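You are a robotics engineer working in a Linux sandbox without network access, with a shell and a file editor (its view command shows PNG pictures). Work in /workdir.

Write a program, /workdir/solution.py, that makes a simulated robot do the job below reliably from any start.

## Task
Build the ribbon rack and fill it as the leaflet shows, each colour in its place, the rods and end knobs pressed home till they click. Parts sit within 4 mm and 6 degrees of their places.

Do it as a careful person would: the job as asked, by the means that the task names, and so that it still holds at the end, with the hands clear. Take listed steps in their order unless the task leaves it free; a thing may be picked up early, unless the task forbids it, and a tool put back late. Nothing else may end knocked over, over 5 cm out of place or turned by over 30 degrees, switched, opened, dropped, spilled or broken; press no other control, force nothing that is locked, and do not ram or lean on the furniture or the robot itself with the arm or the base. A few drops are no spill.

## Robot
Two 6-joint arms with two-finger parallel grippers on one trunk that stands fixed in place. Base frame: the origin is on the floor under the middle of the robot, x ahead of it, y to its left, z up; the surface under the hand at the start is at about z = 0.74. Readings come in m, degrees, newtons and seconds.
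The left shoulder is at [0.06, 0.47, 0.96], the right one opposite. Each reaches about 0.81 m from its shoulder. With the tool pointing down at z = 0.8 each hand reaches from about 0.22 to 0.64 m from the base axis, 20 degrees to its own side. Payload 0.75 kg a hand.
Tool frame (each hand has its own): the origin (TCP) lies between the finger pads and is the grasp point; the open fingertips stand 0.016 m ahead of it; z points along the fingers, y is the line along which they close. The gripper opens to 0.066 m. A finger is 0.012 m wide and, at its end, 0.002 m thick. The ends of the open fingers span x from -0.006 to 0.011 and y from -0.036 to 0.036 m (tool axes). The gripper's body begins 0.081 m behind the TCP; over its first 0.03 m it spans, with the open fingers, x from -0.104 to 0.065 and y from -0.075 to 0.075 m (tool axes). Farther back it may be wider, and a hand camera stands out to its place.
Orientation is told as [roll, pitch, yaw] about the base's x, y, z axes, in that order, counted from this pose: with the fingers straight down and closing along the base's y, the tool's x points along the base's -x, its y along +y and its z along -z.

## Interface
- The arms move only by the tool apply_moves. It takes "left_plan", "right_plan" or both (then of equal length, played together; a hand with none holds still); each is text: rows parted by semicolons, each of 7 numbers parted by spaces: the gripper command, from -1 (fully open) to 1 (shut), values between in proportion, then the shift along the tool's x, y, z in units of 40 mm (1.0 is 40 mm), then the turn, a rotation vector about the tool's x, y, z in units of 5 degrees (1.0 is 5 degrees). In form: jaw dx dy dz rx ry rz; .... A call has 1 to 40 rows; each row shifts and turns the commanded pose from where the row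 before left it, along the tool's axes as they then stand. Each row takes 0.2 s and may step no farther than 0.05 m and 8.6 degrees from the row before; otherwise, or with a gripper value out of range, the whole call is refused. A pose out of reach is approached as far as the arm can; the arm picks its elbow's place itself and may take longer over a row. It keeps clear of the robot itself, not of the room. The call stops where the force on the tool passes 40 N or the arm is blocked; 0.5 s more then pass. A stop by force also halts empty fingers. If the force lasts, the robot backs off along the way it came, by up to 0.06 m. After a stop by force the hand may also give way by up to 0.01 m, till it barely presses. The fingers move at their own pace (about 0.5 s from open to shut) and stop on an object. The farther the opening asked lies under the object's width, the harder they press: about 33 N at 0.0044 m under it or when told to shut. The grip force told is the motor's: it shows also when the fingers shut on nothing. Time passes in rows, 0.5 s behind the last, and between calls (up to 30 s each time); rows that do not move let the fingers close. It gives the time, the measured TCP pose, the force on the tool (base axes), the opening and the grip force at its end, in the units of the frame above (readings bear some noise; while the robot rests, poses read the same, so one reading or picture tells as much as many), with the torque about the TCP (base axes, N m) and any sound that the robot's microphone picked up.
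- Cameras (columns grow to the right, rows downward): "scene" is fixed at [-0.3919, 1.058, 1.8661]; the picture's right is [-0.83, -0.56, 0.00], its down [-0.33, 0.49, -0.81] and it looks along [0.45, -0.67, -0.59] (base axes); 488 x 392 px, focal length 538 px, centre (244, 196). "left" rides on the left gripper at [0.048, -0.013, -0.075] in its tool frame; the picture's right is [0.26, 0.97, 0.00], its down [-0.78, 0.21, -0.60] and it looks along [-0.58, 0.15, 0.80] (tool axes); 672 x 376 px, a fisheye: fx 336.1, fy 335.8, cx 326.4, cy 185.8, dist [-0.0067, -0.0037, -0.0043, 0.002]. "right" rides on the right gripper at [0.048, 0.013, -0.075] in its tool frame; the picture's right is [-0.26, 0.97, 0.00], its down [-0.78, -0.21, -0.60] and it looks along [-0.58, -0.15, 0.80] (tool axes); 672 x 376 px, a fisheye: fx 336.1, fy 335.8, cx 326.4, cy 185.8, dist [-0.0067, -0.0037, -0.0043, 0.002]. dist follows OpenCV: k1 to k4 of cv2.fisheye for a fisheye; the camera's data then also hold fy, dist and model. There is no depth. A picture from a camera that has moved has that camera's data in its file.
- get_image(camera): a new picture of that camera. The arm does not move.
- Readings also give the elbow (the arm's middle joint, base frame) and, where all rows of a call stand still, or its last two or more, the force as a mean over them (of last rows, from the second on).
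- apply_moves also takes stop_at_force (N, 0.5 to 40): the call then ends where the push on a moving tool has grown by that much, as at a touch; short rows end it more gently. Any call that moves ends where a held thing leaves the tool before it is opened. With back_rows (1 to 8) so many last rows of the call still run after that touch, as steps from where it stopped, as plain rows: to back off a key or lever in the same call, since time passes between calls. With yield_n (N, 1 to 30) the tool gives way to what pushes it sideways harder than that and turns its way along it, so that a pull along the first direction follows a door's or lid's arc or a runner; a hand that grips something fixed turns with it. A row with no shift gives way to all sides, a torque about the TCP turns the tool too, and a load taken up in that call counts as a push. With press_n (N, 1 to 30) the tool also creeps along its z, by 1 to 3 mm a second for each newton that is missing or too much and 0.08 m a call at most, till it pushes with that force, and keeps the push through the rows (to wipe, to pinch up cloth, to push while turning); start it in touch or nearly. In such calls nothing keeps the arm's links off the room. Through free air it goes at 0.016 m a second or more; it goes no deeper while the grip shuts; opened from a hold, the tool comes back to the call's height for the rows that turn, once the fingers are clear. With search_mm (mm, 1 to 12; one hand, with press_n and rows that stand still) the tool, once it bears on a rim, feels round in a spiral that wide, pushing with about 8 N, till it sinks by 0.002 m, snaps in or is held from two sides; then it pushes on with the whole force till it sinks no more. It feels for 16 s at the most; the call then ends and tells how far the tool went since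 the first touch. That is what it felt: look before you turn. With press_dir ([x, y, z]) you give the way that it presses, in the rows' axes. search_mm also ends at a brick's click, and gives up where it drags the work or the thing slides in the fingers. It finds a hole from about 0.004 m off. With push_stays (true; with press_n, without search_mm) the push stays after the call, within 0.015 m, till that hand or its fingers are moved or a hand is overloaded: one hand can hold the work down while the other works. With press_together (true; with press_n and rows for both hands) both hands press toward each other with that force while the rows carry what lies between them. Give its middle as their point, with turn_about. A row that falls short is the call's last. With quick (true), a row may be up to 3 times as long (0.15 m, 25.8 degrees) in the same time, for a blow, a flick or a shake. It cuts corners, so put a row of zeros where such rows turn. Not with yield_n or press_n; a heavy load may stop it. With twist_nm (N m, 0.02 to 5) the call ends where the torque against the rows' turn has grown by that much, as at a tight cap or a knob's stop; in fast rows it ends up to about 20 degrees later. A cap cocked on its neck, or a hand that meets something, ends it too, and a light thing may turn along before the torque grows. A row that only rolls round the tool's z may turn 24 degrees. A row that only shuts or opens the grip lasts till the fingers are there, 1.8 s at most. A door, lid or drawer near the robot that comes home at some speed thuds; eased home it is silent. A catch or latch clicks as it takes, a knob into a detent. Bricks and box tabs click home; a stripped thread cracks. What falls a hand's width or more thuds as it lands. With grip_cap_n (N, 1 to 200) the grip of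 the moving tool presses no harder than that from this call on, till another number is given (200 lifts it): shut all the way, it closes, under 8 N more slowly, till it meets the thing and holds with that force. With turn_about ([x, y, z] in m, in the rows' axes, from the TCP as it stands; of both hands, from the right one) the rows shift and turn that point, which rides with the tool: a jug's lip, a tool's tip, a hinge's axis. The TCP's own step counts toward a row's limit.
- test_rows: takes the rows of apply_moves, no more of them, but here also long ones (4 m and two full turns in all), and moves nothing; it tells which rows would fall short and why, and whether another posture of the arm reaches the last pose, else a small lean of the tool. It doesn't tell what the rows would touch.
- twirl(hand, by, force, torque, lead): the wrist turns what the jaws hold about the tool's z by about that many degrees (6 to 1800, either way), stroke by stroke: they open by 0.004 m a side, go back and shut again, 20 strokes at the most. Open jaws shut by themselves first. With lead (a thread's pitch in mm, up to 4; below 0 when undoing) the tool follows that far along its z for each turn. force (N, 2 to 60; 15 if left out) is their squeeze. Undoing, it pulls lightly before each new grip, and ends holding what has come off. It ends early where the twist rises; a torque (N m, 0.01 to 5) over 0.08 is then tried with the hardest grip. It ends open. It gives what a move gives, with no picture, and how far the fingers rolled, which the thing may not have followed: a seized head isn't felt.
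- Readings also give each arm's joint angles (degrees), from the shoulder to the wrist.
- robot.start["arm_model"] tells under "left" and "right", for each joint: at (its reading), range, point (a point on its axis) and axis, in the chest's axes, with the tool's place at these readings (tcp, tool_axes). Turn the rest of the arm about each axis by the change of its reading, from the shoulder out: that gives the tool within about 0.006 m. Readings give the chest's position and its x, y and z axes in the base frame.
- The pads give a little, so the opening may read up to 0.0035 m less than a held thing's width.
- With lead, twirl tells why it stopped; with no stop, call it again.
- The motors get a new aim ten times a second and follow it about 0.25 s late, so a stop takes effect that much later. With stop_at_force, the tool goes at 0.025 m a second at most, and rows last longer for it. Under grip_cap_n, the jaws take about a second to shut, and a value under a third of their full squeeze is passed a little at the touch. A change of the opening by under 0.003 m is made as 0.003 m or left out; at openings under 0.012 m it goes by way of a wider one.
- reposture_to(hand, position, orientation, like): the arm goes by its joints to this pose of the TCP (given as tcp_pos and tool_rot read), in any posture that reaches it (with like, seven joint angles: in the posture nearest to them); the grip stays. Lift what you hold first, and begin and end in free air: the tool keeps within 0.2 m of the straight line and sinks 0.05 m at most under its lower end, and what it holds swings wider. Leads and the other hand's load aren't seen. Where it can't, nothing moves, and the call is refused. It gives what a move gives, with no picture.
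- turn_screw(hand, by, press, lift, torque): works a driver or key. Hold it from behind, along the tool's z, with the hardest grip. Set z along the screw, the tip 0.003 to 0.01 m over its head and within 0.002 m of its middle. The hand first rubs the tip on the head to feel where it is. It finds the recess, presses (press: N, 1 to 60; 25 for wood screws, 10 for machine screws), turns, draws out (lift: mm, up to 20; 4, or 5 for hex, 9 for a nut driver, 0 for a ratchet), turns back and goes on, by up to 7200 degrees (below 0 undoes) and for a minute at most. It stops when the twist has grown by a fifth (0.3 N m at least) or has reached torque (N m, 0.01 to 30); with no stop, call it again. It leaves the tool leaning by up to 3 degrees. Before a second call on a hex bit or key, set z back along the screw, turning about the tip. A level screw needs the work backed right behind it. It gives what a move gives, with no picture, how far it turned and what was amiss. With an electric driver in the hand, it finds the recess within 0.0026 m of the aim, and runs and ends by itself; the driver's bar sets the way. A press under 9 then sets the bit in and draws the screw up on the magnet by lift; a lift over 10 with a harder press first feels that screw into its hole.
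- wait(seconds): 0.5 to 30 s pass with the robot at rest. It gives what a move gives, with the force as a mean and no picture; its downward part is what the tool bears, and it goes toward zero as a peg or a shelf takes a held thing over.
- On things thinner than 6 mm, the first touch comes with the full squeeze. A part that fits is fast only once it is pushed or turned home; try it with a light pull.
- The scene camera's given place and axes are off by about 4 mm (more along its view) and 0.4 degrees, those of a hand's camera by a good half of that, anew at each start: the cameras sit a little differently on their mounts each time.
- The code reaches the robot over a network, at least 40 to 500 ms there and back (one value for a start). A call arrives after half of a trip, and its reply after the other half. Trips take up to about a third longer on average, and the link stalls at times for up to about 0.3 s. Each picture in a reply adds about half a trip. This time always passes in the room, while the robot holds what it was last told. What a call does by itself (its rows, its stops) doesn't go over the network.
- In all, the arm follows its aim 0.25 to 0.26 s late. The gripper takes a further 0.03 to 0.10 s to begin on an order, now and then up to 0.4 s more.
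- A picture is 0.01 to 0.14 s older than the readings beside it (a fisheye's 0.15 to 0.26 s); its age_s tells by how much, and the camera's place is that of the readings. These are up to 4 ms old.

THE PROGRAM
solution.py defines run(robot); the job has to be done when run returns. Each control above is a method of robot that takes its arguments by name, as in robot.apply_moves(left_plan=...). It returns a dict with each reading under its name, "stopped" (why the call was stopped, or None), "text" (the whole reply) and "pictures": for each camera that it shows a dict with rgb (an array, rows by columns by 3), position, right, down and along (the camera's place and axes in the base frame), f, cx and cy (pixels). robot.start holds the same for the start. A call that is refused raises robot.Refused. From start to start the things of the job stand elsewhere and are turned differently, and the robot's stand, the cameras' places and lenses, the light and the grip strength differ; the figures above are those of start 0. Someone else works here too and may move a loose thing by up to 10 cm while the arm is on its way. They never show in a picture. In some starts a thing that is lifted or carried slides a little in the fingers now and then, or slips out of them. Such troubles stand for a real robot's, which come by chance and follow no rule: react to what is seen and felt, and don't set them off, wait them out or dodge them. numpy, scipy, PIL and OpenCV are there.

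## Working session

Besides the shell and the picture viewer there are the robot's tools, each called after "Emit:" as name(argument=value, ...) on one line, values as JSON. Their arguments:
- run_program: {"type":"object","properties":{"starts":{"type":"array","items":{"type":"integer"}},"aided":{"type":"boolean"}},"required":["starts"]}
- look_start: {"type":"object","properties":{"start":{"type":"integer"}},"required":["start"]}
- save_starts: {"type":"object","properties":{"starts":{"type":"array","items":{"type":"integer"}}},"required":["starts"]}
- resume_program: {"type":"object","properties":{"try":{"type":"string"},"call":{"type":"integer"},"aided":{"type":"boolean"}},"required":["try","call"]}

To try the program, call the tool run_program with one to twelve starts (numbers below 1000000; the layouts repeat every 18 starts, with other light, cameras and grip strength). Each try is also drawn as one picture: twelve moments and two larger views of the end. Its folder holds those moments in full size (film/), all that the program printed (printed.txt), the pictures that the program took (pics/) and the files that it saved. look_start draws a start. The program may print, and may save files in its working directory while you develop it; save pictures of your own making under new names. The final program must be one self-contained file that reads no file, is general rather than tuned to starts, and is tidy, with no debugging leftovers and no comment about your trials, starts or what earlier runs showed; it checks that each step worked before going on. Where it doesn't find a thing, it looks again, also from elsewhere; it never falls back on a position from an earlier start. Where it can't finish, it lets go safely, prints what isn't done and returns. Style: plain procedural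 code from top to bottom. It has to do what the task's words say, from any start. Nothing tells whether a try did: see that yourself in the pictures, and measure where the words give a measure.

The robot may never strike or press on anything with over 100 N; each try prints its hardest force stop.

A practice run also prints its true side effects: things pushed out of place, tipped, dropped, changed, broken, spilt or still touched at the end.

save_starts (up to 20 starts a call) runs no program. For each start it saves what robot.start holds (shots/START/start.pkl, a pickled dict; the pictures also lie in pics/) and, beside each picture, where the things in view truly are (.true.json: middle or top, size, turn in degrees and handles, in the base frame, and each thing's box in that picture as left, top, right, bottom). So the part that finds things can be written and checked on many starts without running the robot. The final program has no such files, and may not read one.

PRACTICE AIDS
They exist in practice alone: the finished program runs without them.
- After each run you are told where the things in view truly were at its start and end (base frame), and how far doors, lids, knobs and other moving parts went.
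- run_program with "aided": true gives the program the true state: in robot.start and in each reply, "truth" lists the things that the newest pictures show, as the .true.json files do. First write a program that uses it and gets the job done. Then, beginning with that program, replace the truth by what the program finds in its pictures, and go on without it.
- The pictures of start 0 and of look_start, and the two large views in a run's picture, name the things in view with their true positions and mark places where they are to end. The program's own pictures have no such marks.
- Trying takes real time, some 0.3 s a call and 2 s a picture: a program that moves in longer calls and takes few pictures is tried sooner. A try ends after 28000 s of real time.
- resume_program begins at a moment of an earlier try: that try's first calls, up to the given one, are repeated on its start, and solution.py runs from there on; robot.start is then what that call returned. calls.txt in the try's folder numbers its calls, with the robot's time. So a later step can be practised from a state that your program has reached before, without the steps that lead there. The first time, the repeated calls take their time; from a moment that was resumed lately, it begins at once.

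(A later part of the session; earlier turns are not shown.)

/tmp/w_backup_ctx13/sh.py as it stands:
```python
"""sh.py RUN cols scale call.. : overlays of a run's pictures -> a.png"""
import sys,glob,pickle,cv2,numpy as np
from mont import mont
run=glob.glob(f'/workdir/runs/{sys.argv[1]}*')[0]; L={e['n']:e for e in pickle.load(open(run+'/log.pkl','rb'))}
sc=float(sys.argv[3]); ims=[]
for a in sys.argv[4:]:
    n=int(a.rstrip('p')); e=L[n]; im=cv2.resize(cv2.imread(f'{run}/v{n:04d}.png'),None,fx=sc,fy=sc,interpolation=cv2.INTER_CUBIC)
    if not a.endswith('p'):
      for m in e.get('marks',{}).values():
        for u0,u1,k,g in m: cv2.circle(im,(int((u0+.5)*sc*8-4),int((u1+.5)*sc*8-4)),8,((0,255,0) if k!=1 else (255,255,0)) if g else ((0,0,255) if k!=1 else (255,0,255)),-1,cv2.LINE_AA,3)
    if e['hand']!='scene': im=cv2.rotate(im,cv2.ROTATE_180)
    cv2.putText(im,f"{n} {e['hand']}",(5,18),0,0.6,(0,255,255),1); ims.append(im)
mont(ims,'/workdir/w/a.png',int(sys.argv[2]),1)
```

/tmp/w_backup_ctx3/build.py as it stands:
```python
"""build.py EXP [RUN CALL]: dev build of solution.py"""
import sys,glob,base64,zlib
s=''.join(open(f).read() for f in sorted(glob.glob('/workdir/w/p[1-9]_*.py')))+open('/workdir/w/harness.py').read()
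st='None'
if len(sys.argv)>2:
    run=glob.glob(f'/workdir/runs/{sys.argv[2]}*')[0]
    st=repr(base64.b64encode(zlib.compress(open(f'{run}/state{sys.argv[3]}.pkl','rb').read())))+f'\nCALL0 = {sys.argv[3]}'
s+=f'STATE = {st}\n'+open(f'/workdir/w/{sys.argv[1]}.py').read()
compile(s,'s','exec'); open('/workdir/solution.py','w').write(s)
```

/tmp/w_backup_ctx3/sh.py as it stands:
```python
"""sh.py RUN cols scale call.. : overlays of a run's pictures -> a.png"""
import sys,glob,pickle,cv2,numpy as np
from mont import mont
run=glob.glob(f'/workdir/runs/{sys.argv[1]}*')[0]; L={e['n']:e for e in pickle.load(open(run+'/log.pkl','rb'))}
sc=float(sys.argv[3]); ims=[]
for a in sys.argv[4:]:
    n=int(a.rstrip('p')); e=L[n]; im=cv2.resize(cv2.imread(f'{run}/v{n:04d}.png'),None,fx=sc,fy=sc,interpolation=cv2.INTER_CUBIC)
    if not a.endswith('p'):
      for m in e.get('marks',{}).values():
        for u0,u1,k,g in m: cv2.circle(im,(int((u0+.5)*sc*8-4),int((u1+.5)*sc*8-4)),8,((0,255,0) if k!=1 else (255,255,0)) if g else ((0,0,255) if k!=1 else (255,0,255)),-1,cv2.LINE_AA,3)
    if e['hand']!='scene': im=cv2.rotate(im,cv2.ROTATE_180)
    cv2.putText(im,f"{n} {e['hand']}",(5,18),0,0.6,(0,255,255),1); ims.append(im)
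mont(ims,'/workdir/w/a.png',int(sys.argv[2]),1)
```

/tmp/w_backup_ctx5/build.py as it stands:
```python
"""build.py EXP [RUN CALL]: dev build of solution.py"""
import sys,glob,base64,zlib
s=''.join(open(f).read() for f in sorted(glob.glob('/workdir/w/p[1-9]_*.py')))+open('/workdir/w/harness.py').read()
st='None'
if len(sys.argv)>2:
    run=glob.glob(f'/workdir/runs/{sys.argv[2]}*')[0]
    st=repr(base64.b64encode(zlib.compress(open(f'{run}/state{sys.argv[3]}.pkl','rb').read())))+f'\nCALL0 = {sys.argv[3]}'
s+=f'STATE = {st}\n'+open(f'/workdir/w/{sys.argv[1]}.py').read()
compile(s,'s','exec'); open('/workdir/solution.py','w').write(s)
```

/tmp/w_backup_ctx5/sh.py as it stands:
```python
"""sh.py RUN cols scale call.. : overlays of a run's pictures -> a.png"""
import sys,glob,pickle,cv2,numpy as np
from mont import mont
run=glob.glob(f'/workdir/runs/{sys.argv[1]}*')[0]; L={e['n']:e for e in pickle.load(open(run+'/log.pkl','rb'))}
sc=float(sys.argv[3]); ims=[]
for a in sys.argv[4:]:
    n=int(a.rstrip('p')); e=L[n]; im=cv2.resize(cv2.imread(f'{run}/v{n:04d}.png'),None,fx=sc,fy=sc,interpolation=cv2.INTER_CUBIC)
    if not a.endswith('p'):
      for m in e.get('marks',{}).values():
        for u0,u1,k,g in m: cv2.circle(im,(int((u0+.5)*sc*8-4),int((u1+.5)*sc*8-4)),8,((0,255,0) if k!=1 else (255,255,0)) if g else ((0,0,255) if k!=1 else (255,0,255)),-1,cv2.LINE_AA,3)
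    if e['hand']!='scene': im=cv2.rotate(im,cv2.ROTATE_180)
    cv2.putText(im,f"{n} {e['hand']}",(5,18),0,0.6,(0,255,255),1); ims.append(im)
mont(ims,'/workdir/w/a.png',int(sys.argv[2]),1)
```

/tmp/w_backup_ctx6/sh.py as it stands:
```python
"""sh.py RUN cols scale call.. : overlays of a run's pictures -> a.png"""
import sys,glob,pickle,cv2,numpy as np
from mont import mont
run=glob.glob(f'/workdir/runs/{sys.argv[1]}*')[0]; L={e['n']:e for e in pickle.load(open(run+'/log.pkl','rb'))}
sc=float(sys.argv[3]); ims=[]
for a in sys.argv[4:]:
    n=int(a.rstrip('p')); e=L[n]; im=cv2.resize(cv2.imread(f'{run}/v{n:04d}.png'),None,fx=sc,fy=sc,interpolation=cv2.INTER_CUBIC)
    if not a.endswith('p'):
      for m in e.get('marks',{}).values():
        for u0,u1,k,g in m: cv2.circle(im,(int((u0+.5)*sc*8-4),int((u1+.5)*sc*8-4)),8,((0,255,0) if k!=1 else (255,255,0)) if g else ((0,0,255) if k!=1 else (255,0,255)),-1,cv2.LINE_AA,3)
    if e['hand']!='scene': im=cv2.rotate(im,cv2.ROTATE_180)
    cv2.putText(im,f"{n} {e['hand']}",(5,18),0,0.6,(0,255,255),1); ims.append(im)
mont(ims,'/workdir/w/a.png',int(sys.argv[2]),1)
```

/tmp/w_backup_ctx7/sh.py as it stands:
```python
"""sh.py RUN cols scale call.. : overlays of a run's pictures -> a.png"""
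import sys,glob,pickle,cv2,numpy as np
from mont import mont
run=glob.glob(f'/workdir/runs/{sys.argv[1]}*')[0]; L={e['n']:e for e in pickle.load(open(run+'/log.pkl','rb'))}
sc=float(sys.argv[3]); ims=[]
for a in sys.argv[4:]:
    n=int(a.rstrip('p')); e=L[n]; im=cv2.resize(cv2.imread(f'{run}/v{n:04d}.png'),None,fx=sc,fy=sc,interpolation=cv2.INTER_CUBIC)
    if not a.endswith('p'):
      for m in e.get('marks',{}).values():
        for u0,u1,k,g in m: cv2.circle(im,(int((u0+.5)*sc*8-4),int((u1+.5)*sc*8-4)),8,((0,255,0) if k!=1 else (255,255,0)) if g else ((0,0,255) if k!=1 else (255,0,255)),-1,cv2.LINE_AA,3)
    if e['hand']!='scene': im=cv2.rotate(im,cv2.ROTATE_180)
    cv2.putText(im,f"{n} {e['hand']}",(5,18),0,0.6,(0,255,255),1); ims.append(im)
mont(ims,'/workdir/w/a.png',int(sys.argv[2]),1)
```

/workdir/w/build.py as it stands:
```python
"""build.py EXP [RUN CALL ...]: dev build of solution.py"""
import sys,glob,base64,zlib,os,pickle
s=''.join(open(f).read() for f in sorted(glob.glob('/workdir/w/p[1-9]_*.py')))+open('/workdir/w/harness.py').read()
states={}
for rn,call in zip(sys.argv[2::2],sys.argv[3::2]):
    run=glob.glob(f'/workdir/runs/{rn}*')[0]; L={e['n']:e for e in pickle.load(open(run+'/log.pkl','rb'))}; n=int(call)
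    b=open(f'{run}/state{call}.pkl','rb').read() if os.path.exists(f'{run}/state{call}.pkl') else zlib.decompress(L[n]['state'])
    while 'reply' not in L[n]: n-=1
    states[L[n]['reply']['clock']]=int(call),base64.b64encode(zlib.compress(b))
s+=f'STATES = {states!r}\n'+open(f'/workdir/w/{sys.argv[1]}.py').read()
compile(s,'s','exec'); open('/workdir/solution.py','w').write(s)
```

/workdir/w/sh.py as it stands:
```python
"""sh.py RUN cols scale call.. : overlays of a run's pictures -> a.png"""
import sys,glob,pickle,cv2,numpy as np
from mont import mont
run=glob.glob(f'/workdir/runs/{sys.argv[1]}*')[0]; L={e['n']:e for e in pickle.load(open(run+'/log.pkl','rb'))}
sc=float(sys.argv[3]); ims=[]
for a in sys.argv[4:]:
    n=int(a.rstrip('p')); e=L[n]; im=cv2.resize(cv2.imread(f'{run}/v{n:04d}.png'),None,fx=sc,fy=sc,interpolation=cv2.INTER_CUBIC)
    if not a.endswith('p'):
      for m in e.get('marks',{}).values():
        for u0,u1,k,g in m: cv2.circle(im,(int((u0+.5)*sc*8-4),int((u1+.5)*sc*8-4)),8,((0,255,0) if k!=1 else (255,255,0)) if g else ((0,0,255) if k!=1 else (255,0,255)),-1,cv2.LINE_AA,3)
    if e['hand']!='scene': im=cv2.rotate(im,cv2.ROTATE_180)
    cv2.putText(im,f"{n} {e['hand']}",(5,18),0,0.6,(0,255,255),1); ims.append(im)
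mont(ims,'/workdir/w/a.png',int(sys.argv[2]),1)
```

Emit:
run_program(starts=[336,337,338,339,340,341,342,343,344,345,346,347])

```text
start 336: the program ran to its end; ended at 1120 s after 649 calls; force stops 0; side effects: none; picture: runs/041_start336/film.png
truly, at the start (base frame, m): rack base middle [0.463, -0.024, 0.754], turned 98.0 degrees; rack upright middle [0.417, 0.391, 0.828], turned 1.0 degrees; ribbon spool middle [0.424, -0.29, 0.774], turned -1.0 degrees; ribbon spool middle [0.521, -0.347, 0.774], turned -1.0 degrees; ribbon spool middle [0.326, -0.288, 0.774], turned -1.0 degrees; ribbon spool middle [0.523, -0.235, 0.774], turned -1.0 degrees; ribbon spool middle [0.422, -0.402, 0.774], turned -1.0 degrees; ribbon spool middle [0.325, -0.344, 0.774], turned -1.0 degrees; ribbon spool middle [0.522, -0.291, 0.774], turned -1.0 degrees; ribbon spool middle [0.324, -0.4, 0.774], turned -1.0 degrees; ribbon spool middle [0.425, -0.234, 0.774], turned -1.0 degrees; ribbon spool middle [0.52, -0.403, 0.774], turned -1.0 degrees; ribbon spool middle [0.327, -0.232, 0.774], turned -1.0 degrees; ribbon spool middle [0.423, -0.346, 0.774], turned -1.0 degrees; guide bar middle [0.308, 0.268, 0.768], turned -89.0 degrees; long rod middle [0.54, 0.279, 0.762], turned 1.0 degrees
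truly, at the end (base frame, m): rack base middle [0.392, -0.041, 0.754], turned -95.0 degrees; rack upright middle [0.413, 0.031, 0.828], turned -5.0 degrees; ribbon spool middle [0.339, 0.011, 0.807], turned 175.0 degrees; ribbon spool middle [0.337, -0.007, 0.807], turned -5.0 degrees; ribbon spool middle [0.336, -0.025, 0.807], turned 175.0 degrees; ribbon spool middle [0.334, -0.044, 0.807], turned -5.0 degrees; ribbon spool middle [0.333, -0.062, 0.806], turned -5.0 degrees; ribbon spool middle [0.41, 0.004, 0.842], turned 175.0 degrees; ribbon spool middle [0.406, -0.05, 0.842], turned 175.0 degrees; ribbon spool middle [0.407, -0.032, 0.842], turned 175.0 degrees; ribbon spool middle [0.409, -0.014, 0.842], turned 175.0 degrees; ribbon spool middle [0.48, -0.04, 0.877], turned -5.0 degrees; ribbon spool middle [0.48, -0.022, 0.877], turned 175.0 degrees; ribbon spool middle [0.482, -0.004, 0.877], turned 175.0 degrees; guide bar middle [0.286, -0.042, 0.776], turned -95.0 degrees; end knob middle [0.331, -0.083, 0.808], turned 176.0 degrees
base: the base has not followed the hand
The rack is built and filled.
calls 649 real 2238

start 337: the program ran to its end; ended at 1048 s after 612 calls; force stops 0; side effects: none; picture: runs/041_start337/film.png
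truly, at the start (base frame, m): rack base middle [0.49, 0.012, 0.754], turned -66.0 degrees; rack upright middle [0.52, 0.423, 0.828], turned -3.0 degrees; ribbon spool middle [0.488, -0.273, 0.774], turned -2.0 degrees; ribbon spool middle [0.585, -0.332, 0.774], turned -2.0 degrees; ribbon spool middle [0.39, -0.27, 0.774], turned -2.0 degrees; ribbon spool middle [0.588, -0.22, 0.774], turned -2.0 degrees; ribbon spool middle [0.485, -0.385, 0.774], turned -2.0 degrees; ribbon spool middle [0.389, -0.326, 0.774], turned -2.0 degrees; ribbon spool middle [0.586, -0.276, 0.774], turned -2.0 degrees; ribbon spool middle [0.387, -0.382, 0.774], turned -2.0 degrees; ribbon spool middle [0.49, -0.217, 0.774], turned -2.0 degrees; ribbon spool middle [0.583, -0.388, 0.774], turned -2.0 degrees; ribbon spool middle [0.392, -0.214, 0.774], turned -2.0 degrees; ribbon spool middle [0.487, -0.329, 0.774], turned -2.0 degrees; guide bar middle [0.403, 0.308, 0.768], turned -93.0 degrees; long rod middle [0.634, 0.303, 0.762], turned -3.0 degrees
truly, at the end (base frame, m): rack base middle [0.426, -0.023, 0.754], turned -98.0 degrees; rack upright middle [0.452, 0.048, 0.828], turned -8.0 degrees; ribbon spool middle [0.377, 0.033, 0.807], turned -9.0 degrees; ribbon spool middle [0.374, 0.015, 0.807], turned -10.0 degrees; ribbon spool middle [0.371, -0.003, 0.807], turned -8.0 degrees; ribbon spool middle [0.369, -0.021, 0.807], turned -8.0 degrees; ribbon spool middle [0.367, -0.039, 0.806], turned -9.0 degrees; ribbon spool middle [0.447, 0.022, 0.842], turned 172.0 degrees; ribbon spool middle [0.44, -0.033, 0.842], turned -8.0 degrees; ribbon spool middle [0.443, -0.014, 0.842], turned -9.0 degrees; ribbon spool middle [0.445, 0.004, 0.842], turned 171.0 degrees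; ribbon spool middle [0.513, -0.026, 0.877], turned -8.0 degrees; ribbon spool middle [0.516, -0.008, 0.877], turned -8.0 degrees; ribbon spool middle [0.518, 0.01, 0.877], turned -8.0 degrees; guide bar middle [0.321, -0.017, 0.776], turned -98.0 degrees; end knob middle [0.363, -0.061, 0.808], turned 170.0 degrees
The rack is built and filled.
calls 612 real 2155

start 338: the program ran to its end; ended at 1158 s after 690 calls; force stops 0; side effects: none; picture: runs/041_start338/film.png
truly, at the start (base frame, m): rack base middle [0.49, 0.028, 0.754], turned -84.0 degrees; rack upright middle [0.453, 0.46, 0.828], turned 4.0 degrees; ribbon spool middle [0.429, -0.23, 0.774], turned -2.0 degrees; ribbon spool middle [0.525, -0.289, 0.774], turned -2.0 degrees; ribbon spool middle [0.331, -0.226, 0.774], turned -2.0 degrees; ribbon spool middle [0.529, -0.177, 0.774], turned -2.0 degrees; ribbon spool middle [0.425, -0.342, 0.774], turned -2.0 degrees; ribbon spool middle [0.329, -0.282, 0.774], turned -2.0 degrees; ribbon spool middle [0.527, -0.233, 0.774], turned -2.0 degrees; ribbon spool middle [0.327, -0.338, 0.774], turned -2.0 degrees; ribbon spool middle [0.431, -0.174, 0.774], turned -2.0 degrees; ribbon spool middle [0.523, -0.345, 0.774], turned -2.0 degrees; ribbon spool middle [0.333, -0.17, 0.774], turned -2.0 degrees; ribbon spool middle [0.427, -0.286, 0.774], turned -2.0 degrees; guide bar middle [0.341, 0.269, 0.764], turned 58.0 degrees; long rod middle [0.58, 0.354, 0.762], turned 4.0 degrees
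truly, at the end (base frame, m): rack base middle [0.39, 0.016, 0.754], turned -83.0 degrees; rack upright middle [0.396, 0.091, 0.828], turned 7.0 degrees; ribbon spool middle [0.328, 0.057, 0.807], turned -173.0 degrees; ribbon spool middle [0.329, 0.039, 0.807], turned 7.0 degrees; ribbon spool middle [0.331, 0.021, 0.807], turned -173.0 degrees; ribbon spool middle [0.334, 0.003, 0.806], turned 7.0 degrees; ribbon spool middle [0.336, -0.015, 0.806], turned 7.0 degrees; ribbon spool middle [0.399, 0.064, 0.842], turned -173.0 degrees; ribbon spool middle [0.405, 0.01, 0.842], turned 7.0 degrees; ribbon spool middle [0.404, 0.029, 0.842], turned 7.0 degrees; ribbon spool middle [0.401, 0.046, 0.842], turned 7.0 degrees; ribbon spool middle [0.475, 0.038, 0.877], turned 7.0 degrees; ribbon spool middle [0.473, 0.055, 0.877], turned 7.0 degrees; ribbon spool middle [0.47, 0.073, 0.877], turned 7.0 degrees; guide bar middle [0.287, -0.007, 0.776], turned -83.0 degrees; end knob middle [0.339, -0.037, 0.808], turned 5.0 degrees
rod 1: the rack is not where it was
bar: the bar is not where it was
The rack is built and filled.
calls 690 real 2241

start 339: the program ran to its end; ended at 1279 s after 610 calls; force stops 0; side effects: none; picture: runs/041_start339/film.png
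truly, at the start (base frame, m): rack base middle [0.428, -0.127, 0.754], turned -89.0 degrees; rack upright middle [0.434, 0.275, 0.828], turned 11.0 degrees; ribbon spool middle [0.453, -0.402, 0.774], turned -8.0 degrees; ribbon spool middle [0.542, -0.471, 0.774], turned -8.0 degrees; ribbon spool middle [0.356, -0.389, 0.774], turned -8.0 degrees; ribbon spool middle [0.558, -0.36, 0.774], turned -8.0 degrees; ribbon spool middle [0.438, -0.513, 0.774], turned -8.0 degrees; ribbon spool middle [0.348, -0.444, 0.774], turned -8.0 degrees; ribbon spool middle [0.55, -0.416, 0.774], turned -8.0 degrees; ribbon spool middle [0.341, -0.5, 0.774], turned -8.0 degrees; ribbon spool middle [0.461, -0.347, 0.774], turned -8.0 degrees; ribbon spool middle [0.535, -0.527, 0.774], turned -8.0 degrees; ribbon spool middle [0.364, -0.333, 0.774], turned -8.0 degrees; ribbon spool middle [0.445, -0.458, 0.774], turned -8.0 degrees; guide bar middle [0.33, 0.059, 0.76], turned 141.0 degrees; long rod middle [0.573, 0.186, 0.762], turned 11.0 degrees
truly, at the end (base frame, m): rack base middle [0.374, -0.108, 0.754], turned -95.0 degrees; rack upright middle [0.395, -0.036, 0.828], turned -5.0 degrees; ribbon spool middle [0.321, -0.056, 0.807], turned 175.0 degrees; ribbon spool middle [0.319, -0.074, 0.807], turned -5.0 degrees; ribbon spool middle [0.318, -0.092, 0.807], turned -5.0 degrees; ribbon spool middle [0.316, -0.11, 0.807], turned 175.0 degrees; ribbon spool middle [0.316, -0.128, 0.806], turned -4.0 degrees; ribbon spool middle [0.392, -0.063, 0.842], turned 175.0 degrees; ribbon spool middle [0.389, -0.117, 0.842], turned 176.0 degrees; ribbon spool middle [0.389, -0.098, 0.842], turned -5.0 degrees; ribbon spool middle [0.391, -0.081, 0.842], turned 175.0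 degrees; ribbon spool middle [0.461, -0.106, 0.877], turned -4.0 degrees; ribbon spool middle [0.462, -0.088, 0.877], turned -5.0 degrees; ribbon spool middle [0.464, -0.07, 0.877], turned 175.0 degrees; guide bar middle [0.268, -0.109, 0.776], turned 85.0 degrees; end knob middle [0.313, -0.15, 0.808], turned -180.0 degrees
The rack is built and filled.
calls 610 real 2495

start 340: the program ran to its end; ended at 1182 s after 615 calls; force stops 0; side effects: none; picture: runs/041_start340/film.png
truly, at the start (base frame, m): rack base middle [0.402, -0.153, 0.754], turned 96.0 degrees; rack upright middle [0.405, 0.249, 0.828], turned 3.0 degrees; ribbon spool middle [0.4, -0.428, 0.774], turned 4.0 degrees; ribbon spool middle [0.502, -0.477, 0.774], turned 4.0 degrees; ribbon spool middle [0.302, -0.436, 0.774], turned 4.0 degrees; ribbon spool middle [0.493, -0.365, 0.774], turned 4.0 degrees; ribbon spool middle [0.408, -0.54, 0.774], turned 4.0 degrees; ribbon spool middle [0.306, -0.492, 0.774], turned 4.0 degrees; ribbon spool middle [0.497, -0.421, 0.774], turned 4.0 degrees; ribbon spool middle [0.31, -0.547, 0.774], turned 4.0 degrees; ribbon spool middle [0.395, -0.373, 0.774], turned 4.0 degrees; ribbon spool middle [0.506, -0.533, 0.774], turned 4.0 degrees; ribbon spool middle [0.298, -0.38, 0.774], turned 4.0 degrees; ribbon spool middle [0.404, -0.484, 0.774], turned 4.0 degrees; guide bar middle [0.3, 0.123, 0.768], turned -87.0 degrees; long rod middle [0.531, 0.141, 0.762], turned 3.0 degrees
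truly, at the end (base frame, m): rack base middle [0.362, -0.117, 0.754], turned -103.0 degrees; rack upright middle [0.393, -0.049, 0.828], turned -13.0 degrees; ribbon spool middle [0.318, -0.059, 0.807], turned 167.0 degrees; ribbon spool middle [0.313, -0.077, 0.807], turned -13.0 degrees; ribbon spool middle [0.309, -0.094, 0.807], turned -13.0 degrees; ribbon spool middle [0.306, -0.112, 0.807], turned 169.0 degrees; ribbon spool middle [0.301, -0.129, 0.806], turned -12.0 degrees; ribbon spool middle [0.387, -0.074, 0.842], turned -13.0 degrees; ribbon spool middle [0.375, -0.129, 0.841], turned -13.0 degrees; ribbon spool middle [0.379, -0.11, 0.842], turned 167.0 degrees; ribbon spool middle [0.383, -0.092, 0.842], turned 167.0 degrees; ribbon spool middle [0.449, -0.127, 0.877], turned 167.0 degrees; ribbon spool middle [0.453, -0.109, 0.877], turned -13.0 degrees; ribbon spool middle [0.457, -0.092, 0.878], turned -13.0 degrees; guide bar middle [0.258, -0.104, 0.776], turned -103.0 degrees; long rod middle [0.31, -0.089, 0.809], turned 165.0 degrees
The rack is built and filled.
calls 615 real 2339

start 341: the program ran to its end; ended at 1051 s after 672 calls; force stops 0; side effects: none; picture: runs/041_start341/film.png
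truly, at the start (base frame, m): rack base middle [0.392, -0.192, 0.754], turned -176.0 degrees; rack upright middle [0.402, 0.241, 0.828], turned -3.0 degrees; ribbon spool middle [0.402, -0.476, 0.774], turned -4.0 degrees; ribbon spool middle [0.496, -0.539, 0.774], turned -4.0 degrees; ribbon spool middle [0.305, -0.469, 0.774], turned -4.0 degrees; ribbon spool middle [0.504, -0.427, 0.774], turned -4.0 degrees; ribbon spool middle [0.395, -0.588, 0.774], turned -4.0 degrees; ribbon spool middle [0.301, -0.525, 0.774], turned -4.0 degrees; ribbon spool middle [0.5, -0.483, 0.774], turned -4.0 degrees; ribbon spool middle [0.297, -0.581, 0.774], turned -4.0 degrees; ribbon spool middle [0.406, -0.42, 0.774], turned -4.0 degrees; ribbon spool middle [0.492, -0.595, 0.774], turned -4.0 degrees; ribbon spool middle [0.309, -0.413, 0.774], turned -4.0 degrees; ribbon spool middle [0.399, -0.532, 0.774], turned -4.0 degrees; guide bar middle [0.283, 0.128, 0.768], turned -93.0 degrees; long rod middle [0.515, 0.121, 0.762], turned -3.0 degrees
truly, at the end (base frame, m): rack base middle [0.377, -0.117, 0.754], turned -97.0 degrees; rack upright middle [0.402, -0.046, 0.828], turned -7.0 degrees; ribbon spool middle [0.327, -0.063, 0.807], turned 172.0 degrees; ribbon spool middle [0.325, -0.081, 0.807], turned -8.0 degrees; ribbon spool middle [0.321, -0.099, 0.807], turned -8.0 degrees; ribbon spool middle [0.319, -0.117, 0.807], turned 172.0 degrees; ribbon spool middle [0.317, -0.135, 0.806], turned -8.0 degrees; ribbon spool middle [0.397, -0.073, 0.843], turned -7.0 degrees; ribbon spool middle [0.392, -0.127, 0.842], turned 173.0 degrees; ribbon spool middle [0.393, -0.109, 0.842], turned -8.0 degrees; ribbon spool middle [0.395, -0.091, 0.842], turned 173.0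 degrees; ribbon spool middle [0.465, -0.119, 0.877], turned 173.0 degrees; ribbon spool middle [0.467, -0.101, 0.877], turned 173.0 degrees; ribbon spool middle [0.47, -0.083, 0.877], turned -7.0 degrees; guide bar middle [0.272, -0.113, 0.776], turned -97.0 degrees; end knob middle [0.315, -0.156, 0.808], turned 174.0 degrees
The rack is built and filled.
calls 672 real 2204

start 342: the program ran to its end; ended at 1174 s after 616 calls; force stops 0; side effects: none; picture: runs/041_start342/film.png
truly, at the start (base frame, m): rack base middle [0.453, -0.111, 0.754], turned -103.0 degrees; rack upright middle [0.458, 0.303, 0.828], turned -3.0 degrees; ribbon spool middle [0.446, -0.364, 0.774], turned -3.0 degrees; ribbon spool middle [0.541, -0.425, 0.774], turned -3.0 degrees; ribbon spool middle [0.348, -0.359, 0.774], turned -3.0 degrees; ribbon spool middle [0.546, -0.313, 0.774], turned -3.0 degrees; ribbon spool middle [0.44, -0.476, 0.774], turned -3.0 degrees; ribbon spool middle [0.345, -0.415, 0.774], turned -3.0 degrees; ribbon spool middle [0.544, -0.369, 0.774], turned -3.0 degrees; ribbon spool middle [0.342, -0.471, 0.774], turned -3.0 degrees; ribbon spool middle [0.449, -0.308, 0.774], turned -3.0 degrees; ribbon spool middle [0.538, -0.481, 0.774], turned -3.0 degrees; ribbon spool middle [0.351, -0.303, 0.774], turned -3.0 degrees; ribbon spool middle [0.443, -0.42, 0.774], turned -3.0 degrees; guide bar middle [0.335, 0.163, 0.766], turned -132.0 degrees; long rod middle [0.572, 0.183, 0.762], turned -3.0 degrees
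truly, at the end (base frame, m): rack base middle [0.398, -0.05, 0.754], turned -99.0 degrees; rack upright middle [0.424, 0.02, 0.828], turned -9.0 degrees; ribbon spool middle [0.35, 0.006, 0.807], turned 171.0 degrees; ribbon spool middle [0.347, -0.012, 0.807], turned -9.0 degrees; ribbon spool middle [0.343, -0.03, 0.807], turned 171.0 degrees; ribbon spool middle [0.341, -0.048, 0.807], turned 171.0 degrees; ribbon spool middle [0.339, -0.066, 0.806], turned -8.0 degrees; ribbon spool middle [0.42, -0.007, 0.842], turned 171.0 degrees; ribbon spool middle [0.412, -0.06, 0.842], turned 171.0 degrees; ribbon spool middle [0.415, -0.042, 0.842], turned -8.0 degrees; ribbon spool middle [0.417, -0.024, 0.842], turned 171.0 degrees; ribbon spool middle [0.486, -0.055, 0.877], turned -9.0 degrees; ribbon spool middle [0.488, -0.037, 0.877], turned 171.0 degrees; ribbon spool middle [0.491, -0.019, 0.877], turned 171.0 degrees; guide bar middle [0.293, -0.044, 0.776], turned -99.0 degrees; end knob middle [0.335, -0.088, 0.808], turned 178.0 degrees
knob 3: the knob 3 is not where it was
The rack is built and filled.
calls 616 real 2278

start 343: the program ran to its end; ended at 1080 s after 623 calls; force stops 0; side effects: none; picture: runs/041_start343/film.png
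truly, at the start (base frame, m): rack base middle [0.507, -0.037, 0.754], turned -100.0 degrees; rack upright middle [0.481, 0.385, 0.828], turned -4.0 degrees; ribbon spool middle [0.482, -0.292, 0.774], turned -7.0 degrees; ribbon spool middle [0.572, -0.36, 0.774], turned -7.0 degrees; ribbon spool middle [0.384, -0.28, 0.774], turned -7.0 degrees; ribbon spool middle [0.586, -0.249, 0.774], turned -7.0 degrees; ribbon spool middle [0.467, -0.403, 0.774], turned -7.0 degrees; ribbon spool middle [0.377, -0.335, 0.774], turned -7.0 degrees; ribbon spool middle [0.579, -0.305, 0.774], turned -7.0 degrees; ribbon spool middle [0.37, -0.391, 0.774], turned -7.0 degrees; ribbon spool middle [0.489, -0.237, 0.774], turned -7.0 degrees; ribbon spool middle [0.564, -0.416, 0.774], turned -7.0 degrees; ribbon spool middle [0.392, -0.224, 0.774], turned -7.0 degrees; ribbon spool middle [0.474, -0.348, 0.774], turned -7.0 degrees; guide bar middle [0.362, 0.272, 0.768], turned -94.0 degrees; long rod middle [0.593, 0.264, 0.762], turned -4.0 degrees
truly, at the end (base frame, m): rack base middle [0.404, -0.048, 0.754], turned -98.0 degrees; rack upright middle [0.429, 0.023, 0.828], turned -8.0 degrees; ribbon spool middle [0.353, 0.006, 0.808], turned -9.0 degrees; ribbon spool middle [0.352, -0.012, 0.807], turned -8.0 degrees; ribbon spool middle [0.348, -0.029, 0.807], turned -8.0 degrees; ribbon spool middle [0.346, -0.047, 0.807], turned 172.0 degrees; ribbon spool middle [0.343, -0.065, 0.806], turned -8.0 degrees; ribbon spool middle [0.425, -0.004, 0.842], turned 172.0 degrees; ribbon spool middle [0.418, -0.058, 0.842], turned 171.0 degrees; ribbon spool middle [0.42, -0.04, 0.842], turned -8.0 degrees; ribbon spool middle [0.422, -0.022, 0.842], turned -8.0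 degrees; ribbon spool middle [0.491, -0.051, 0.877], turned -8.0 degrees; ribbon spool middle [0.493, -0.033, 0.877], turned -8.0 degrees; ribbon spool middle [0.496, -0.015, 0.877], turned 172.0 degrees; guide bar middle [0.299, -0.044, 0.776], turned -98.0 degrees; end knob middle [0.341, -0.087, 0.808], turned -177.0 degrees
base: the base is not between the fingers
knob 2: the knob 2 is not where it was
The rack is built and filled.
calls 623 real 2137

start 344: the program ran to its end; ended at 1254 s after 642 calls; force stops 0; side effects: none; picture: runs/041_start344/film.png
truly, at the start (base frame, m): rack base middle [0.438, -0.009, 0.754], turned 100.0 degrees; rack upright middle [0.466, 0.37, 0.828], turned 0.0 degrees; ribbon spool middle [0.442, -0.31, 0.774], turned 8.0 degrees; ribbon spool middle [0.546, -0.352, 0.774], turned 8.0 degrees; ribbon spool middle [0.345, -0.323, 0.774], turned 8.0 degrees; ribbon spool middle [0.531, -0.241, 0.774], turned 8.0 degrees; ribbon spool middle [0.457, -0.421, 0.774], turned 8.0 degrees; ribbon spool middle [0.352, -0.378, 0.774], turned 8.0 degrees; ribbon spool middle [0.539, -0.297, 0.774], turned 8.0 degrees; ribbon spool middle [0.359, -0.434, 0.774], turned 8.0 degrees; ribbon spool middle [0.434, -0.254, 0.774], turned 8.0 degrees; ribbon spool middle [0.554, -0.408, 0.774], turned 8.0 degrees; ribbon spool middle [0.337, -0.267, 0.774], turned 8.0 degrees; ribbon spool middle [0.449, -0.365, 0.774], turned 8.0 degrees; guide bar middle [0.314, 0.312, 0.753], turned 86.0 degrees; long rod middle [0.586, 0.256, 0.762], turned 0.0 degrees
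truly, at the end (base frame, m): rack base middle [0.394, -0.046, 0.754], turned -101.0 degrees; rack upright middle [0.423, 0.024, 0.828], turned -11.0 degrees; ribbon spool middle [0.347, 0.011, 0.808], turned -12.0 degrees; ribbon spool middle [0.344, -0.007, 0.807], turned 168.0 degrees; ribbon spool middle [0.339, -0.024, 0.807], turned -11.0 degrees; ribbon spool middle [0.336, -0.042, 0.807], turned -11.0 degrees; ribbon spool middle [0.332, -0.06, 0.806], turned -10.0 degrees; ribbon spool middle [0.418, -0.003, 0.842], turned 169.0 degrees; ribbon spool middle [0.407, -0.057, 0.842], turned -12.0 degrees; ribbon spool middle [0.411, -0.038, 0.842], turned -11.0 degrees; ribbon spool middle [0.415, -0.021, 0.842], turned 168.0 degrees; ribbon spool middle [0.481, -0.053, 0.877], turned -11.0 degrees; ribbon spool middle [0.484, -0.036, 0.877], turned -11.0 degrees; ribbon spool middle [0.488, -0.018, 0.877], turned -11.0 degrees; guide bar middle [0.289, -0.035, 0.776], turned -101.0 degrees; long rod middle [0.341, -0.019, 0.809], turned -18.0 degrees
spool 9: the spool 9 is not between the fingers
The rack is built and filled.
calls 642 real 2396

start 345: the program ran to its end; ended at 1154 s after 605 calls; force stops 0; side effects: none; picture: runs/041_start345/film.png
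truly, at the start (base frame, m): rack base middle [0.427, -0.083, 0.754], turned -24.0 degrees; rack upright middle [0.451, 0.335, 0.828], turned -1.0 degrees; ribbon spool middle [0.438, -0.375, 0.774], turned 4.0 degrees; ribbon spool middle [0.54, -0.424, 0.774], turned 4.0 degrees; ribbon spool middle [0.34, -0.382, 0.774], turned 4.0 degrees; ribbon spool middle [0.532, -0.312, 0.774], turned 4.0 degrees; ribbon spool middle [0.446, -0.487, 0.774], turned 4.0 degrees; ribbon spool middle [0.344, -0.438, 0.774], turned 4.0 degrees; ribbon spool middle [0.536, -0.368, 0.774], turned 4.0 degrees; ribbon spool middle [0.348, -0.494, 0.774], turned 4.0 degrees; ribbon spool middle [0.434, -0.319, 0.774], turned 4.0 degrees; ribbon spool middle [0.544, -0.479, 0.774], turned 4.0 degrees; ribbon spool middle [0.336, -0.326, 0.774], turned 4.0 degrees; ribbon spool middle [0.442, -0.431, 0.774], turned 4.0 degrees; guide bar middle [0.331, 0.253, 0.766], turned -55.0 degrees; long rod middle [0.568, 0.219, 0.762], turned -1.0 degrees
truly, at the end (base frame, m): rack base middle [0.386, -0.045, 0.754], turned -108.0 degrees; rack upright middle [0.423, 0.021, 0.828], turned -18.0 degrees; ribbon spool middle [0.346, 0.018, 0.808], turned -18.0 degrees; ribbon spool middle [0.341, 0.001, 0.807], turned -18.0 degrees; ribbon spool middle [0.335, -0.016, 0.807], turned 162.0 degrees; ribbon spool middle [0.33, -0.034, 0.807], turned -18.0 degrees; ribbon spool middle [0.325, -0.051, 0.806], turned -17.0 degrees; ribbon spool middle [0.415, -0.005, 0.842], turned 162.0 degrees; ribbon spool middle [0.399, -0.056, 0.842], turned 162.0 degrees; ribbon spool middle [0.404, -0.039, 0.842], turned 162.0 degrees; ribbon spool middle [0.41, -0.022, 0.842], turned -18.0 degrees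; ribbon spool middle [0.472, -0.063, 0.877], turned 162.0 degrees; ribbon spool middle [0.478, -0.045, 0.877], turned 162.0 degrees; ribbon spool middle [0.483, -0.028, 0.877], turned -18.0 degrees; guide bar middle [0.283, -0.022, 0.776], turned 72.0 degrees; long rod middle [0.337, -0.013, 0.809], turned -26.0 degrees
knob 2: the knob 2 is not where it was
knob 3: the knob 3 is not where it was
The rack is built and filled.
calls 605 real 2171

start 346: the program ran to its end; ended at 1008 s after 616 calls; force stops 0; side effects: none; picture: runs/041_start346/film.png
truly, at the start (base frame, m): rack base middle [0.475, -0.083, 0.754], turned -91.0 degrees; rack upright middle [0.516, 0.37, 0.828], turned 0.0 degrees; ribbon spool middle [0.487, -0.324, 0.774], turned -8.0 degrees; ribbon spool middle [0.577, -0.392, 0.774], turned -8.0 degrees; ribbon spool middle [0.39, -0.311, 0.774], turned -8.0 degrees; ribbon spool middle [0.592, -0.281, 0.774], turned -8.0 degrees; ribbon spool middle [0.472, -0.435, 0.774], turned -8.0 degrees; ribbon spool middle [0.383, -0.366, 0.774], turned -8.0 degrees; ribbon spool middle [0.584, -0.336, 0.774], turned -8.0 degrees; ribbon spool middle [0.375, -0.422, 0.774], turned -8.0 degrees; ribbon spool middle [0.495, -0.268, 0.774], turned -8.0 degrees; ribbon spool middle [0.57, -0.447, 0.774], turned -8.0 degrees; ribbon spool middle [0.397, -0.255, 0.774], turned -8.0 degrees; ribbon spool middle [0.48, -0.379, 0.774], turned -8.0 degrees; guide bar middle [0.355, 0.213, 0.763], turned -75.0 degrees; long rod middle [0.636, 0.256, 0.762], turned 0.0 degrees
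truly, at the end (base frame, m): rack base middle [0.43, -0.06, 0.754], turned -96.0 degrees; rack upright middle [0.452, 0.012, 0.828], turned -6.0 degrees; ribbon spool middle [0.378, -0.007, 0.808], turned -7.0 degrees; ribbon spool middle [0.376, -0.025, 0.807], turned -6.0 degrees; ribbon spool middle [0.374, -0.043, 0.807], turned -6.0 degrees; ribbon spool middle [0.373, -0.061, 0.807], turned -6.0 degrees; ribbon spool middle [0.372, -0.079, 0.806], turned -6.0 degrees; ribbon spool middle [0.45, -0.015, 0.842], turned 174.0 degrees; ribbon spool middle [0.445, -0.069, 0.841], turned -5.0 degrees; ribbon spool middle [0.446, -0.051, 0.842], turned 174.0 degrees; ribbon spool middle [0.447, -0.033, 0.842], turned -6.0 degrees; ribbon spool middle [0.518, -0.058, 0.877], turned -6.0 degrees; ribbon spool middle [0.519, -0.04, 0.877], turned -6.0 degrees; ribbon spool middle [0.521, -0.022, 0.877], turned -6.0 degrees; guide bar middle [0.325, -0.06, 0.776], turned 84.0 degrees; end knob middle [0.369, -0.101, 0.808], turned -7.0 degrees
knob 1: the knob 1 is not where it was
bar: the bar is not between the fingers
The rack is built and filled.
calls 616 real 2172

start 347: the program ran to its end; ended at 1372 s after 627 calls; force stops 0; side effects: none; picture: runs/041_start347/film.png
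truly, at the start (base frame, m): rack base middle [0.389, -0.001, 0.754], turned -169.0 degrees; rack upright middle [0.416, 0.42, 0.828], turned 0.0 degrees; ribbon spool middle [0.417, -0.286, 0.774], turned 3.0 degrees; ribbon spool middle [0.518, -0.338, 0.774], turned 3.0 degrees; ribbon spool middle [0.319, -0.29, 0.774], turned 3.0 degrees; ribbon spool middle [0.513, -0.226, 0.774], turned 3.0 degrees; ribbon spool middle [0.422, -0.398, 0.774], turned 3.0 degrees; ribbon spool middle [0.322, -0.346, 0.774], turned 3.0 degrees; ribbon spool middle [0.515, -0.282, 0.774], turned 3.0 degrees; ribbon spool middle [0.324, -0.402, 0.774], turned 3.0 degrees; ribbon spool middle [0.415, -0.23, 0.774], turned 3.0 degrees; ribbon spool middle [0.52, -0.393, 0.774], turned 3.0 degrees; ribbon spool middle [0.317, -0.234, 0.774], turned 3.0 degrees; ribbon spool middle [0.42, -0.342, 0.774], turned 3.0 degrees; guide bar middle [0.261, 0.222, 0.763], turned 72.0 degrees; long rod middle [0.536, 0.306, 0.762], turned 0.0 degrees
truly, at the end (base frame, m): rack base middle [0.374, -0.036, 0.754], turned -107.0 degrees; rack upright middle [0.41, 0.03, 0.828], turned -17.0 degrees; ribbon spool middle [0.334, 0.026, 0.807], turned 162.0 degrees; ribbon spool middle [0.329, 0.009, 0.807], turned 162.0 degrees; ribbon spool middle [0.323, -0.008, 0.807], turned 163.0 degrees; ribbon spool middle [0.318, -0.025, 0.807], turned 163.0 degrees; ribbon spool middle [0.313, -0.042, 0.806], turned -17.0 degrees; ribbon spool middle [0.402, 0.005, 0.842], turned 163.0 degrees; ribbon spool middle [0.386, -0.047, 0.842], turned -17.0 degrees; ribbon spool middle [0.392, -0.03, 0.842], turned -17.0 degrees; ribbon spool middle [0.398, -0.013, 0.842], turned -16.0 degrees; ribbon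 spool middle [0.461, -0.052, 0.877], turned -17.0 degrees; ribbon spool middle [0.465, -0.035, 0.877], turned -17.0 degrees; ribbon spool middle [0.471, -0.017, 0.877], turned -17.0 degrees; guide bar middle [0.271, -0.014, 0.776], turned 73.0 degrees; long rod middle [0.325, -0.004, 0.809], turned 160.0 degrees
The rack is built and filled.
calls 627 real 2604
```

```bash
cd /workdir; mkdir -p bak/ctx14; cp w/p[1-9]_*.py w/harness.py w/build.py bak/ctx14/; for r in runs/041_start*; do echo "$r $(wc -l < $r/log.txt)"; grep -E -B3 "TROUBLE|STOP|GIVEN" $r/log.txt | cut -c1-210; done 2>&1 | head -90
```

```text
runs/041_start336 871
runs/041_start337 850
runs/041_start338 941
  #158 l t254 n3 at [311. 112. 812.] err [-1.   0.1 -0.6 -0.2  0.   0. ] F [-3.9, 3.0, 2.8] gap 0.0 g 19.5
  #159 l see base:28/0.25 up:56/0.57
  #160 r t258 n6 at [318.  26. 818.] err [-0.2 -0.1 -0.5  0.  -0.  -0.3] F [3.8, 5.9, -2.7] gap 10.7 g 23.9
TROUBLE rod 1 the rack is not where it was
--
  #634 l see mat:99/1.00 bar:41/0.66
  #635 l t1061 n3 at [376. 312. 810.] err [-0.2 -0.5 -0.2 -0.2 -0.  -0.1] F [-4.2, 1.0, 1.7] gap 30.9 g 0.0
  #636 l see mat:123/1.00 bar:71/0.55
TROUBLE bar the bar is not where it was
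runs/041_start339 833
runs/041_start340 837
runs/041_start341 922
runs/041_start342 848
  #507 l see mat:103/1.00 base:69/0.96 bar:46/1.00 up:22/0.95 knob3:42/0.98
  #508 l t981 n3 at [403. 134. 794.] err [-0.3  0.2 -0.3  0.3 -0.   0.2] F [-3.5, 3.7, 1.8] gap 42.7 g 0.0
  #509 l see mat:70/1.00 base:62/0.95 bar:58/0.88 knob3:48/0.00
TROUBLE knob 3 the knob 3 is not where it was
runs/041_start343 841
  #473 l see mat:50/1.00 base:98/0.68 bar:76/0.95 knob2:44/0.70 knob3:36/0.69
  #474 l t831 n2 at [431. 255. 796.] err [ 0.9 -0.7 -0.9  0.  -0.1 -0. ] F [-0.1, -0.9, 2.0] gap 32.0 g 0.0
  #475 l see mat:68/1.00 base:56/0.93 bar:88/0.90 knob2:47/0.60 knob3:33/0.64
TROUBLE knob 2 the knob 2 is not where it was
runs/041_start344 882
  #285 r t569 n0 at [ 535. -249.  769.] err  F [-0.5, 0.7, 4.9] gap 51.3 g 33.3
  #286 r t571 n0 at [ 535. -250.  769.] err  F [-5.8, -2.1, 1.0] gap 65.9 g 0.0
  #287 r t573 n4 at [ 536. -249.  817.] err [ 1.1  0.4 -2.1 -0.1 -0.   0.1] F [-1.5, -0.2, -3.1] gap 65.9 g 0.1
TROUBLE spool 9 the spool 9 is not between the fingers
runs/041_start345 817
  #452 l see mat:101/0.97 base:56/0.98 bar:6/1.00 knob2:44/0.84 knob3:40/0.62
  #453 l t882 n3 at [404. 201. 798.] err [ 1.1  0.3  0.4 -0.1 -0.  -0. ] F [1.9, -0.8, 3.2] gap 32.1 g 0.0
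  #454 l see mat:97/1.00 base:23/1.00 bar:19/1.00 knob2:47/0.60 knob3:48/0.62
TROUBLE knob 2 the knob 2 is not where it was
--
step left knob 3 merit 0.65 G [  2.   0.  14.   0. 180.   0.] q [43. 39. 89.  0. 52. 41.]
  #507 l t981 n18 at [401. 147. 838.] err [-0.7 -0.1 -0.5  0.  -0.1 -0.2] F [0.6, 0.0, -3.4] gap 32.1 g 0.0
  #508 l see mat:89/1.00 base:50/1.00 bar:71/0.87 knob3:44/0.59
TROUBLE knob 3 the knob 3 is not where it was
runs/041_start346 830
  #403 l see mat:98/1.00 tray:8/0.88 base:25/0.80 bar:46/0.48 up:53/1.00 knob1:42/0.95 knob2:35/0.96 knob3:30/1.00
  #404 l t665 n3 at [460. 319. 792.] err [-0.1  0.3  0.2 -0.1 -0.1  0.1] F [0.7, 0.6, 2.1] gap 42.8 g 0.1
  #405 l see mat:87/1.00 tray:6/0.83 base:25/0.84 bar:28/0.61 up:54/1.00 knob1:38/0.00 knob2:30/0.97 knob3:23/1.00
TROUBLE knob 1 the knob 1 is not where it was
--
  #560 l t918 n0 at [315. 265. 781.] err  F [-1.5, 1.6, 2.3] gap 0.0 g 26.0
  #561 l t919 n0 at [316. 265. 781.] err  F [-2.1, 2.0, 2.1] gap 31.1 g 0.0
  #562 l t921 n4 at [309. 280. 828.] err [-1.2  0.6 -0.7  0.1  0.3 -0.1] F [3.3, -2.2, -3.3] gap 31.1 g 0.1
TROUBLE bar the bar is not between the fingers
runs/041_start347 856
```

```bash
cd /workdir/w; python3 - <<'E'
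import subprocess,cv2,numpy as np
ims=[]
for r,c in (('041_start338',['159','636']),('041_start343',['475','475p']),('041_start345',['454','508'])):
    subprocess.run(['python3','sh.py',r,'2','1.4']+c); ims.append(cv2.imread('a.png'))
cv2.imwrite('a.png',np.vstack(ims))
E
sed -n '/step right spool 9/,/done spool 9/p' ../runs/041_start344/log.txt | cut -c1-200 | head -24
```

```text
step right spool 9 merit 0.77 G [ -0.  -3.   1. 127. 127.   0.] q [ 25.  48.  71.  -0.  61. 108.]
  #280 r t562 n29 at [ 535. -249.  841.] err [-0.9 -1.2  1.2  0.2 -0.2 -0.5] F [1.9, 0.3, 1.7] gap 63.5 g 0.1
  #281 r see tray:145/0.99 s1:35/0.97 s5:50/0.96 s7:35/0.94 s8:48/0.96 s9:78/1.00 s10:84/0.99 s12:64/0.94
  #282 r t565 n3 at [ 534. -248.  799.] err [-1.2  0.4 -0.2 -0.1  0.1  0.3] F [0.2, -0.2, 1.2] gap 63.5 g 0.1
  #283 r see tray:158/1.00 s1:18/0.83 s5:45/0.96 s7:30/0.93 s8:21/0.76 s9:111/0.90 s10:105/0.96 s12:51/0.88
  #284 r t567 n3 at [ 533. -250.  770.] err [-2.5 -1.7 -5.4 -0.4  0.8  0.1] F [-5.4, -2.2, 1.5] gap 63.5 g 0.0
  #285 r t569 n0 at [ 535. -249.  769.] err  F [-0.5, 0.7, 4.9] gap 51.3 g 33.3
  #286 r t571 n0 at [ 535. -250.  769.] err  F [-5.8, -2.1, 1.0] gap 65.9 g 0.0
  #287 r t573 n4 at [ 536. -249.  817.] err [ 1.1  0.4 -2.1 -0.1 -0.   0.1] F [-1.5, -0.2, -3.1] gap 65.9 g 0.1
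TROUBLE spool 9 the spool 9 is not between the fingers
  #288 r t577 n14 at [ 299. -361. 1030.] err [-0.8 -1.3  0.   0.  -0.2 -0. ] F [4.6, 3.0, 0.3] gap 65.9 g 0.1
  #289 r t580 n5 at [ 302. -175. 1011.] err [ 2.8 -1.  -0.5 -0.2  0.1 -0.2] F [-3.1, -4.5, -1.5] gap 65.9 g 0.0
  #290 r see mat:22/1.00 tray:67/0.99 base:97/1.00 up:58/1.00 rod1:15/0.88 rod2:39/0.96 rod3:36/0.97 knob3:8/1.00 s2:28/0.82 s5:30/0.97 s6:7/0.71 s7:36/1.00 s8:33/0.91 s9:23/1.00 s10:29/0.90 s11:9/0.7
  #291 r t583 n4 at [280. -95. 971.] err [ 1.7  1.5 -0.   0.2 -0.3  0.1] F [-1.4, -5.0, -0.8] gap 65.9 g 0.1
  #292 r see mat:8/1.00 tray:71/1.00 base:115/0.98 bar:18/0.89 up:68/0.96 rod1:26/0.85 rod2:55/0.90 rod3:43/0.91 s1:47/1.00 s2:36/0.92 s3:40/1.00 s4:15/1.00 s5:34/0.94 s6:2/0.50 s7:35/0.91 s8:25/1.00 
  #293 r t586 n7 at [ 431. -297.  949.] err [ 1.1 -1.9  1.2  0.  -0.1 -0. ] F [5.8, 4.3, 0.3] gap 65.9 g 0.0
  #294 r see tray:70/0.93 base:40/1.00 rod1:9/1.00 rod2:9/1.00 s2:23/0.83 s5:27/0.96 s6:4/0.75 s7:27/1.00 s8:45/0.96 s9:32/0.91 s10:31/1.00 s11:10/0.60 s12:39/1.00
  #295 r t589 n5 at [ 478. -242.  871.] err [ 1.1 -0.4  0.9  0.  -0.2  0. ] F [-3.8, -2.0, 0.7] gap 65.9 g 0.1
  #296 r see tray:92/0.97 base:50/1.00 s3:7/1.00 s4:11/1.00 s5:21/0.95 s7:64/0.98 s8:46/1.00 s9:45/0.98 s10:49/0.98
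step right spool 9 merit 0.78 G [   0.    0.    6. -115.  115.   22.] q [ 17.  45.  78.  26.  56. -95.]
  #297 r t597 n14 at [ 535. -270.  841.] err [-1.1  0.   0.  -0.1  0.2 -0.2] F [-6.2, -1.7, 1.2] gap 65.9 g 0.1
  #298 r see mat:15/1.00 tray:56/0.98 base:54/1.00 up:47/1.00 rod2:36/0.86 rod3:32/0.93 s1:18/0.94 s5:75/0.92 s9:101/0.81 s10:25/1.00
  #299 r t600 n3 at [ 534. -253.  802.] err [ 0.1  0.9 -0.7 -0.1  0.2 -0.1] F [3.0, 0.2, 1.5] gap 65.9 g 0.0
  #300 r see mat:14/1.00 tray:57/0.98 base:39/1.00 up:30/1.00 rod2:35/0.89 s5:81/1.00 s9:128/0.92 s10:30/1.00
```

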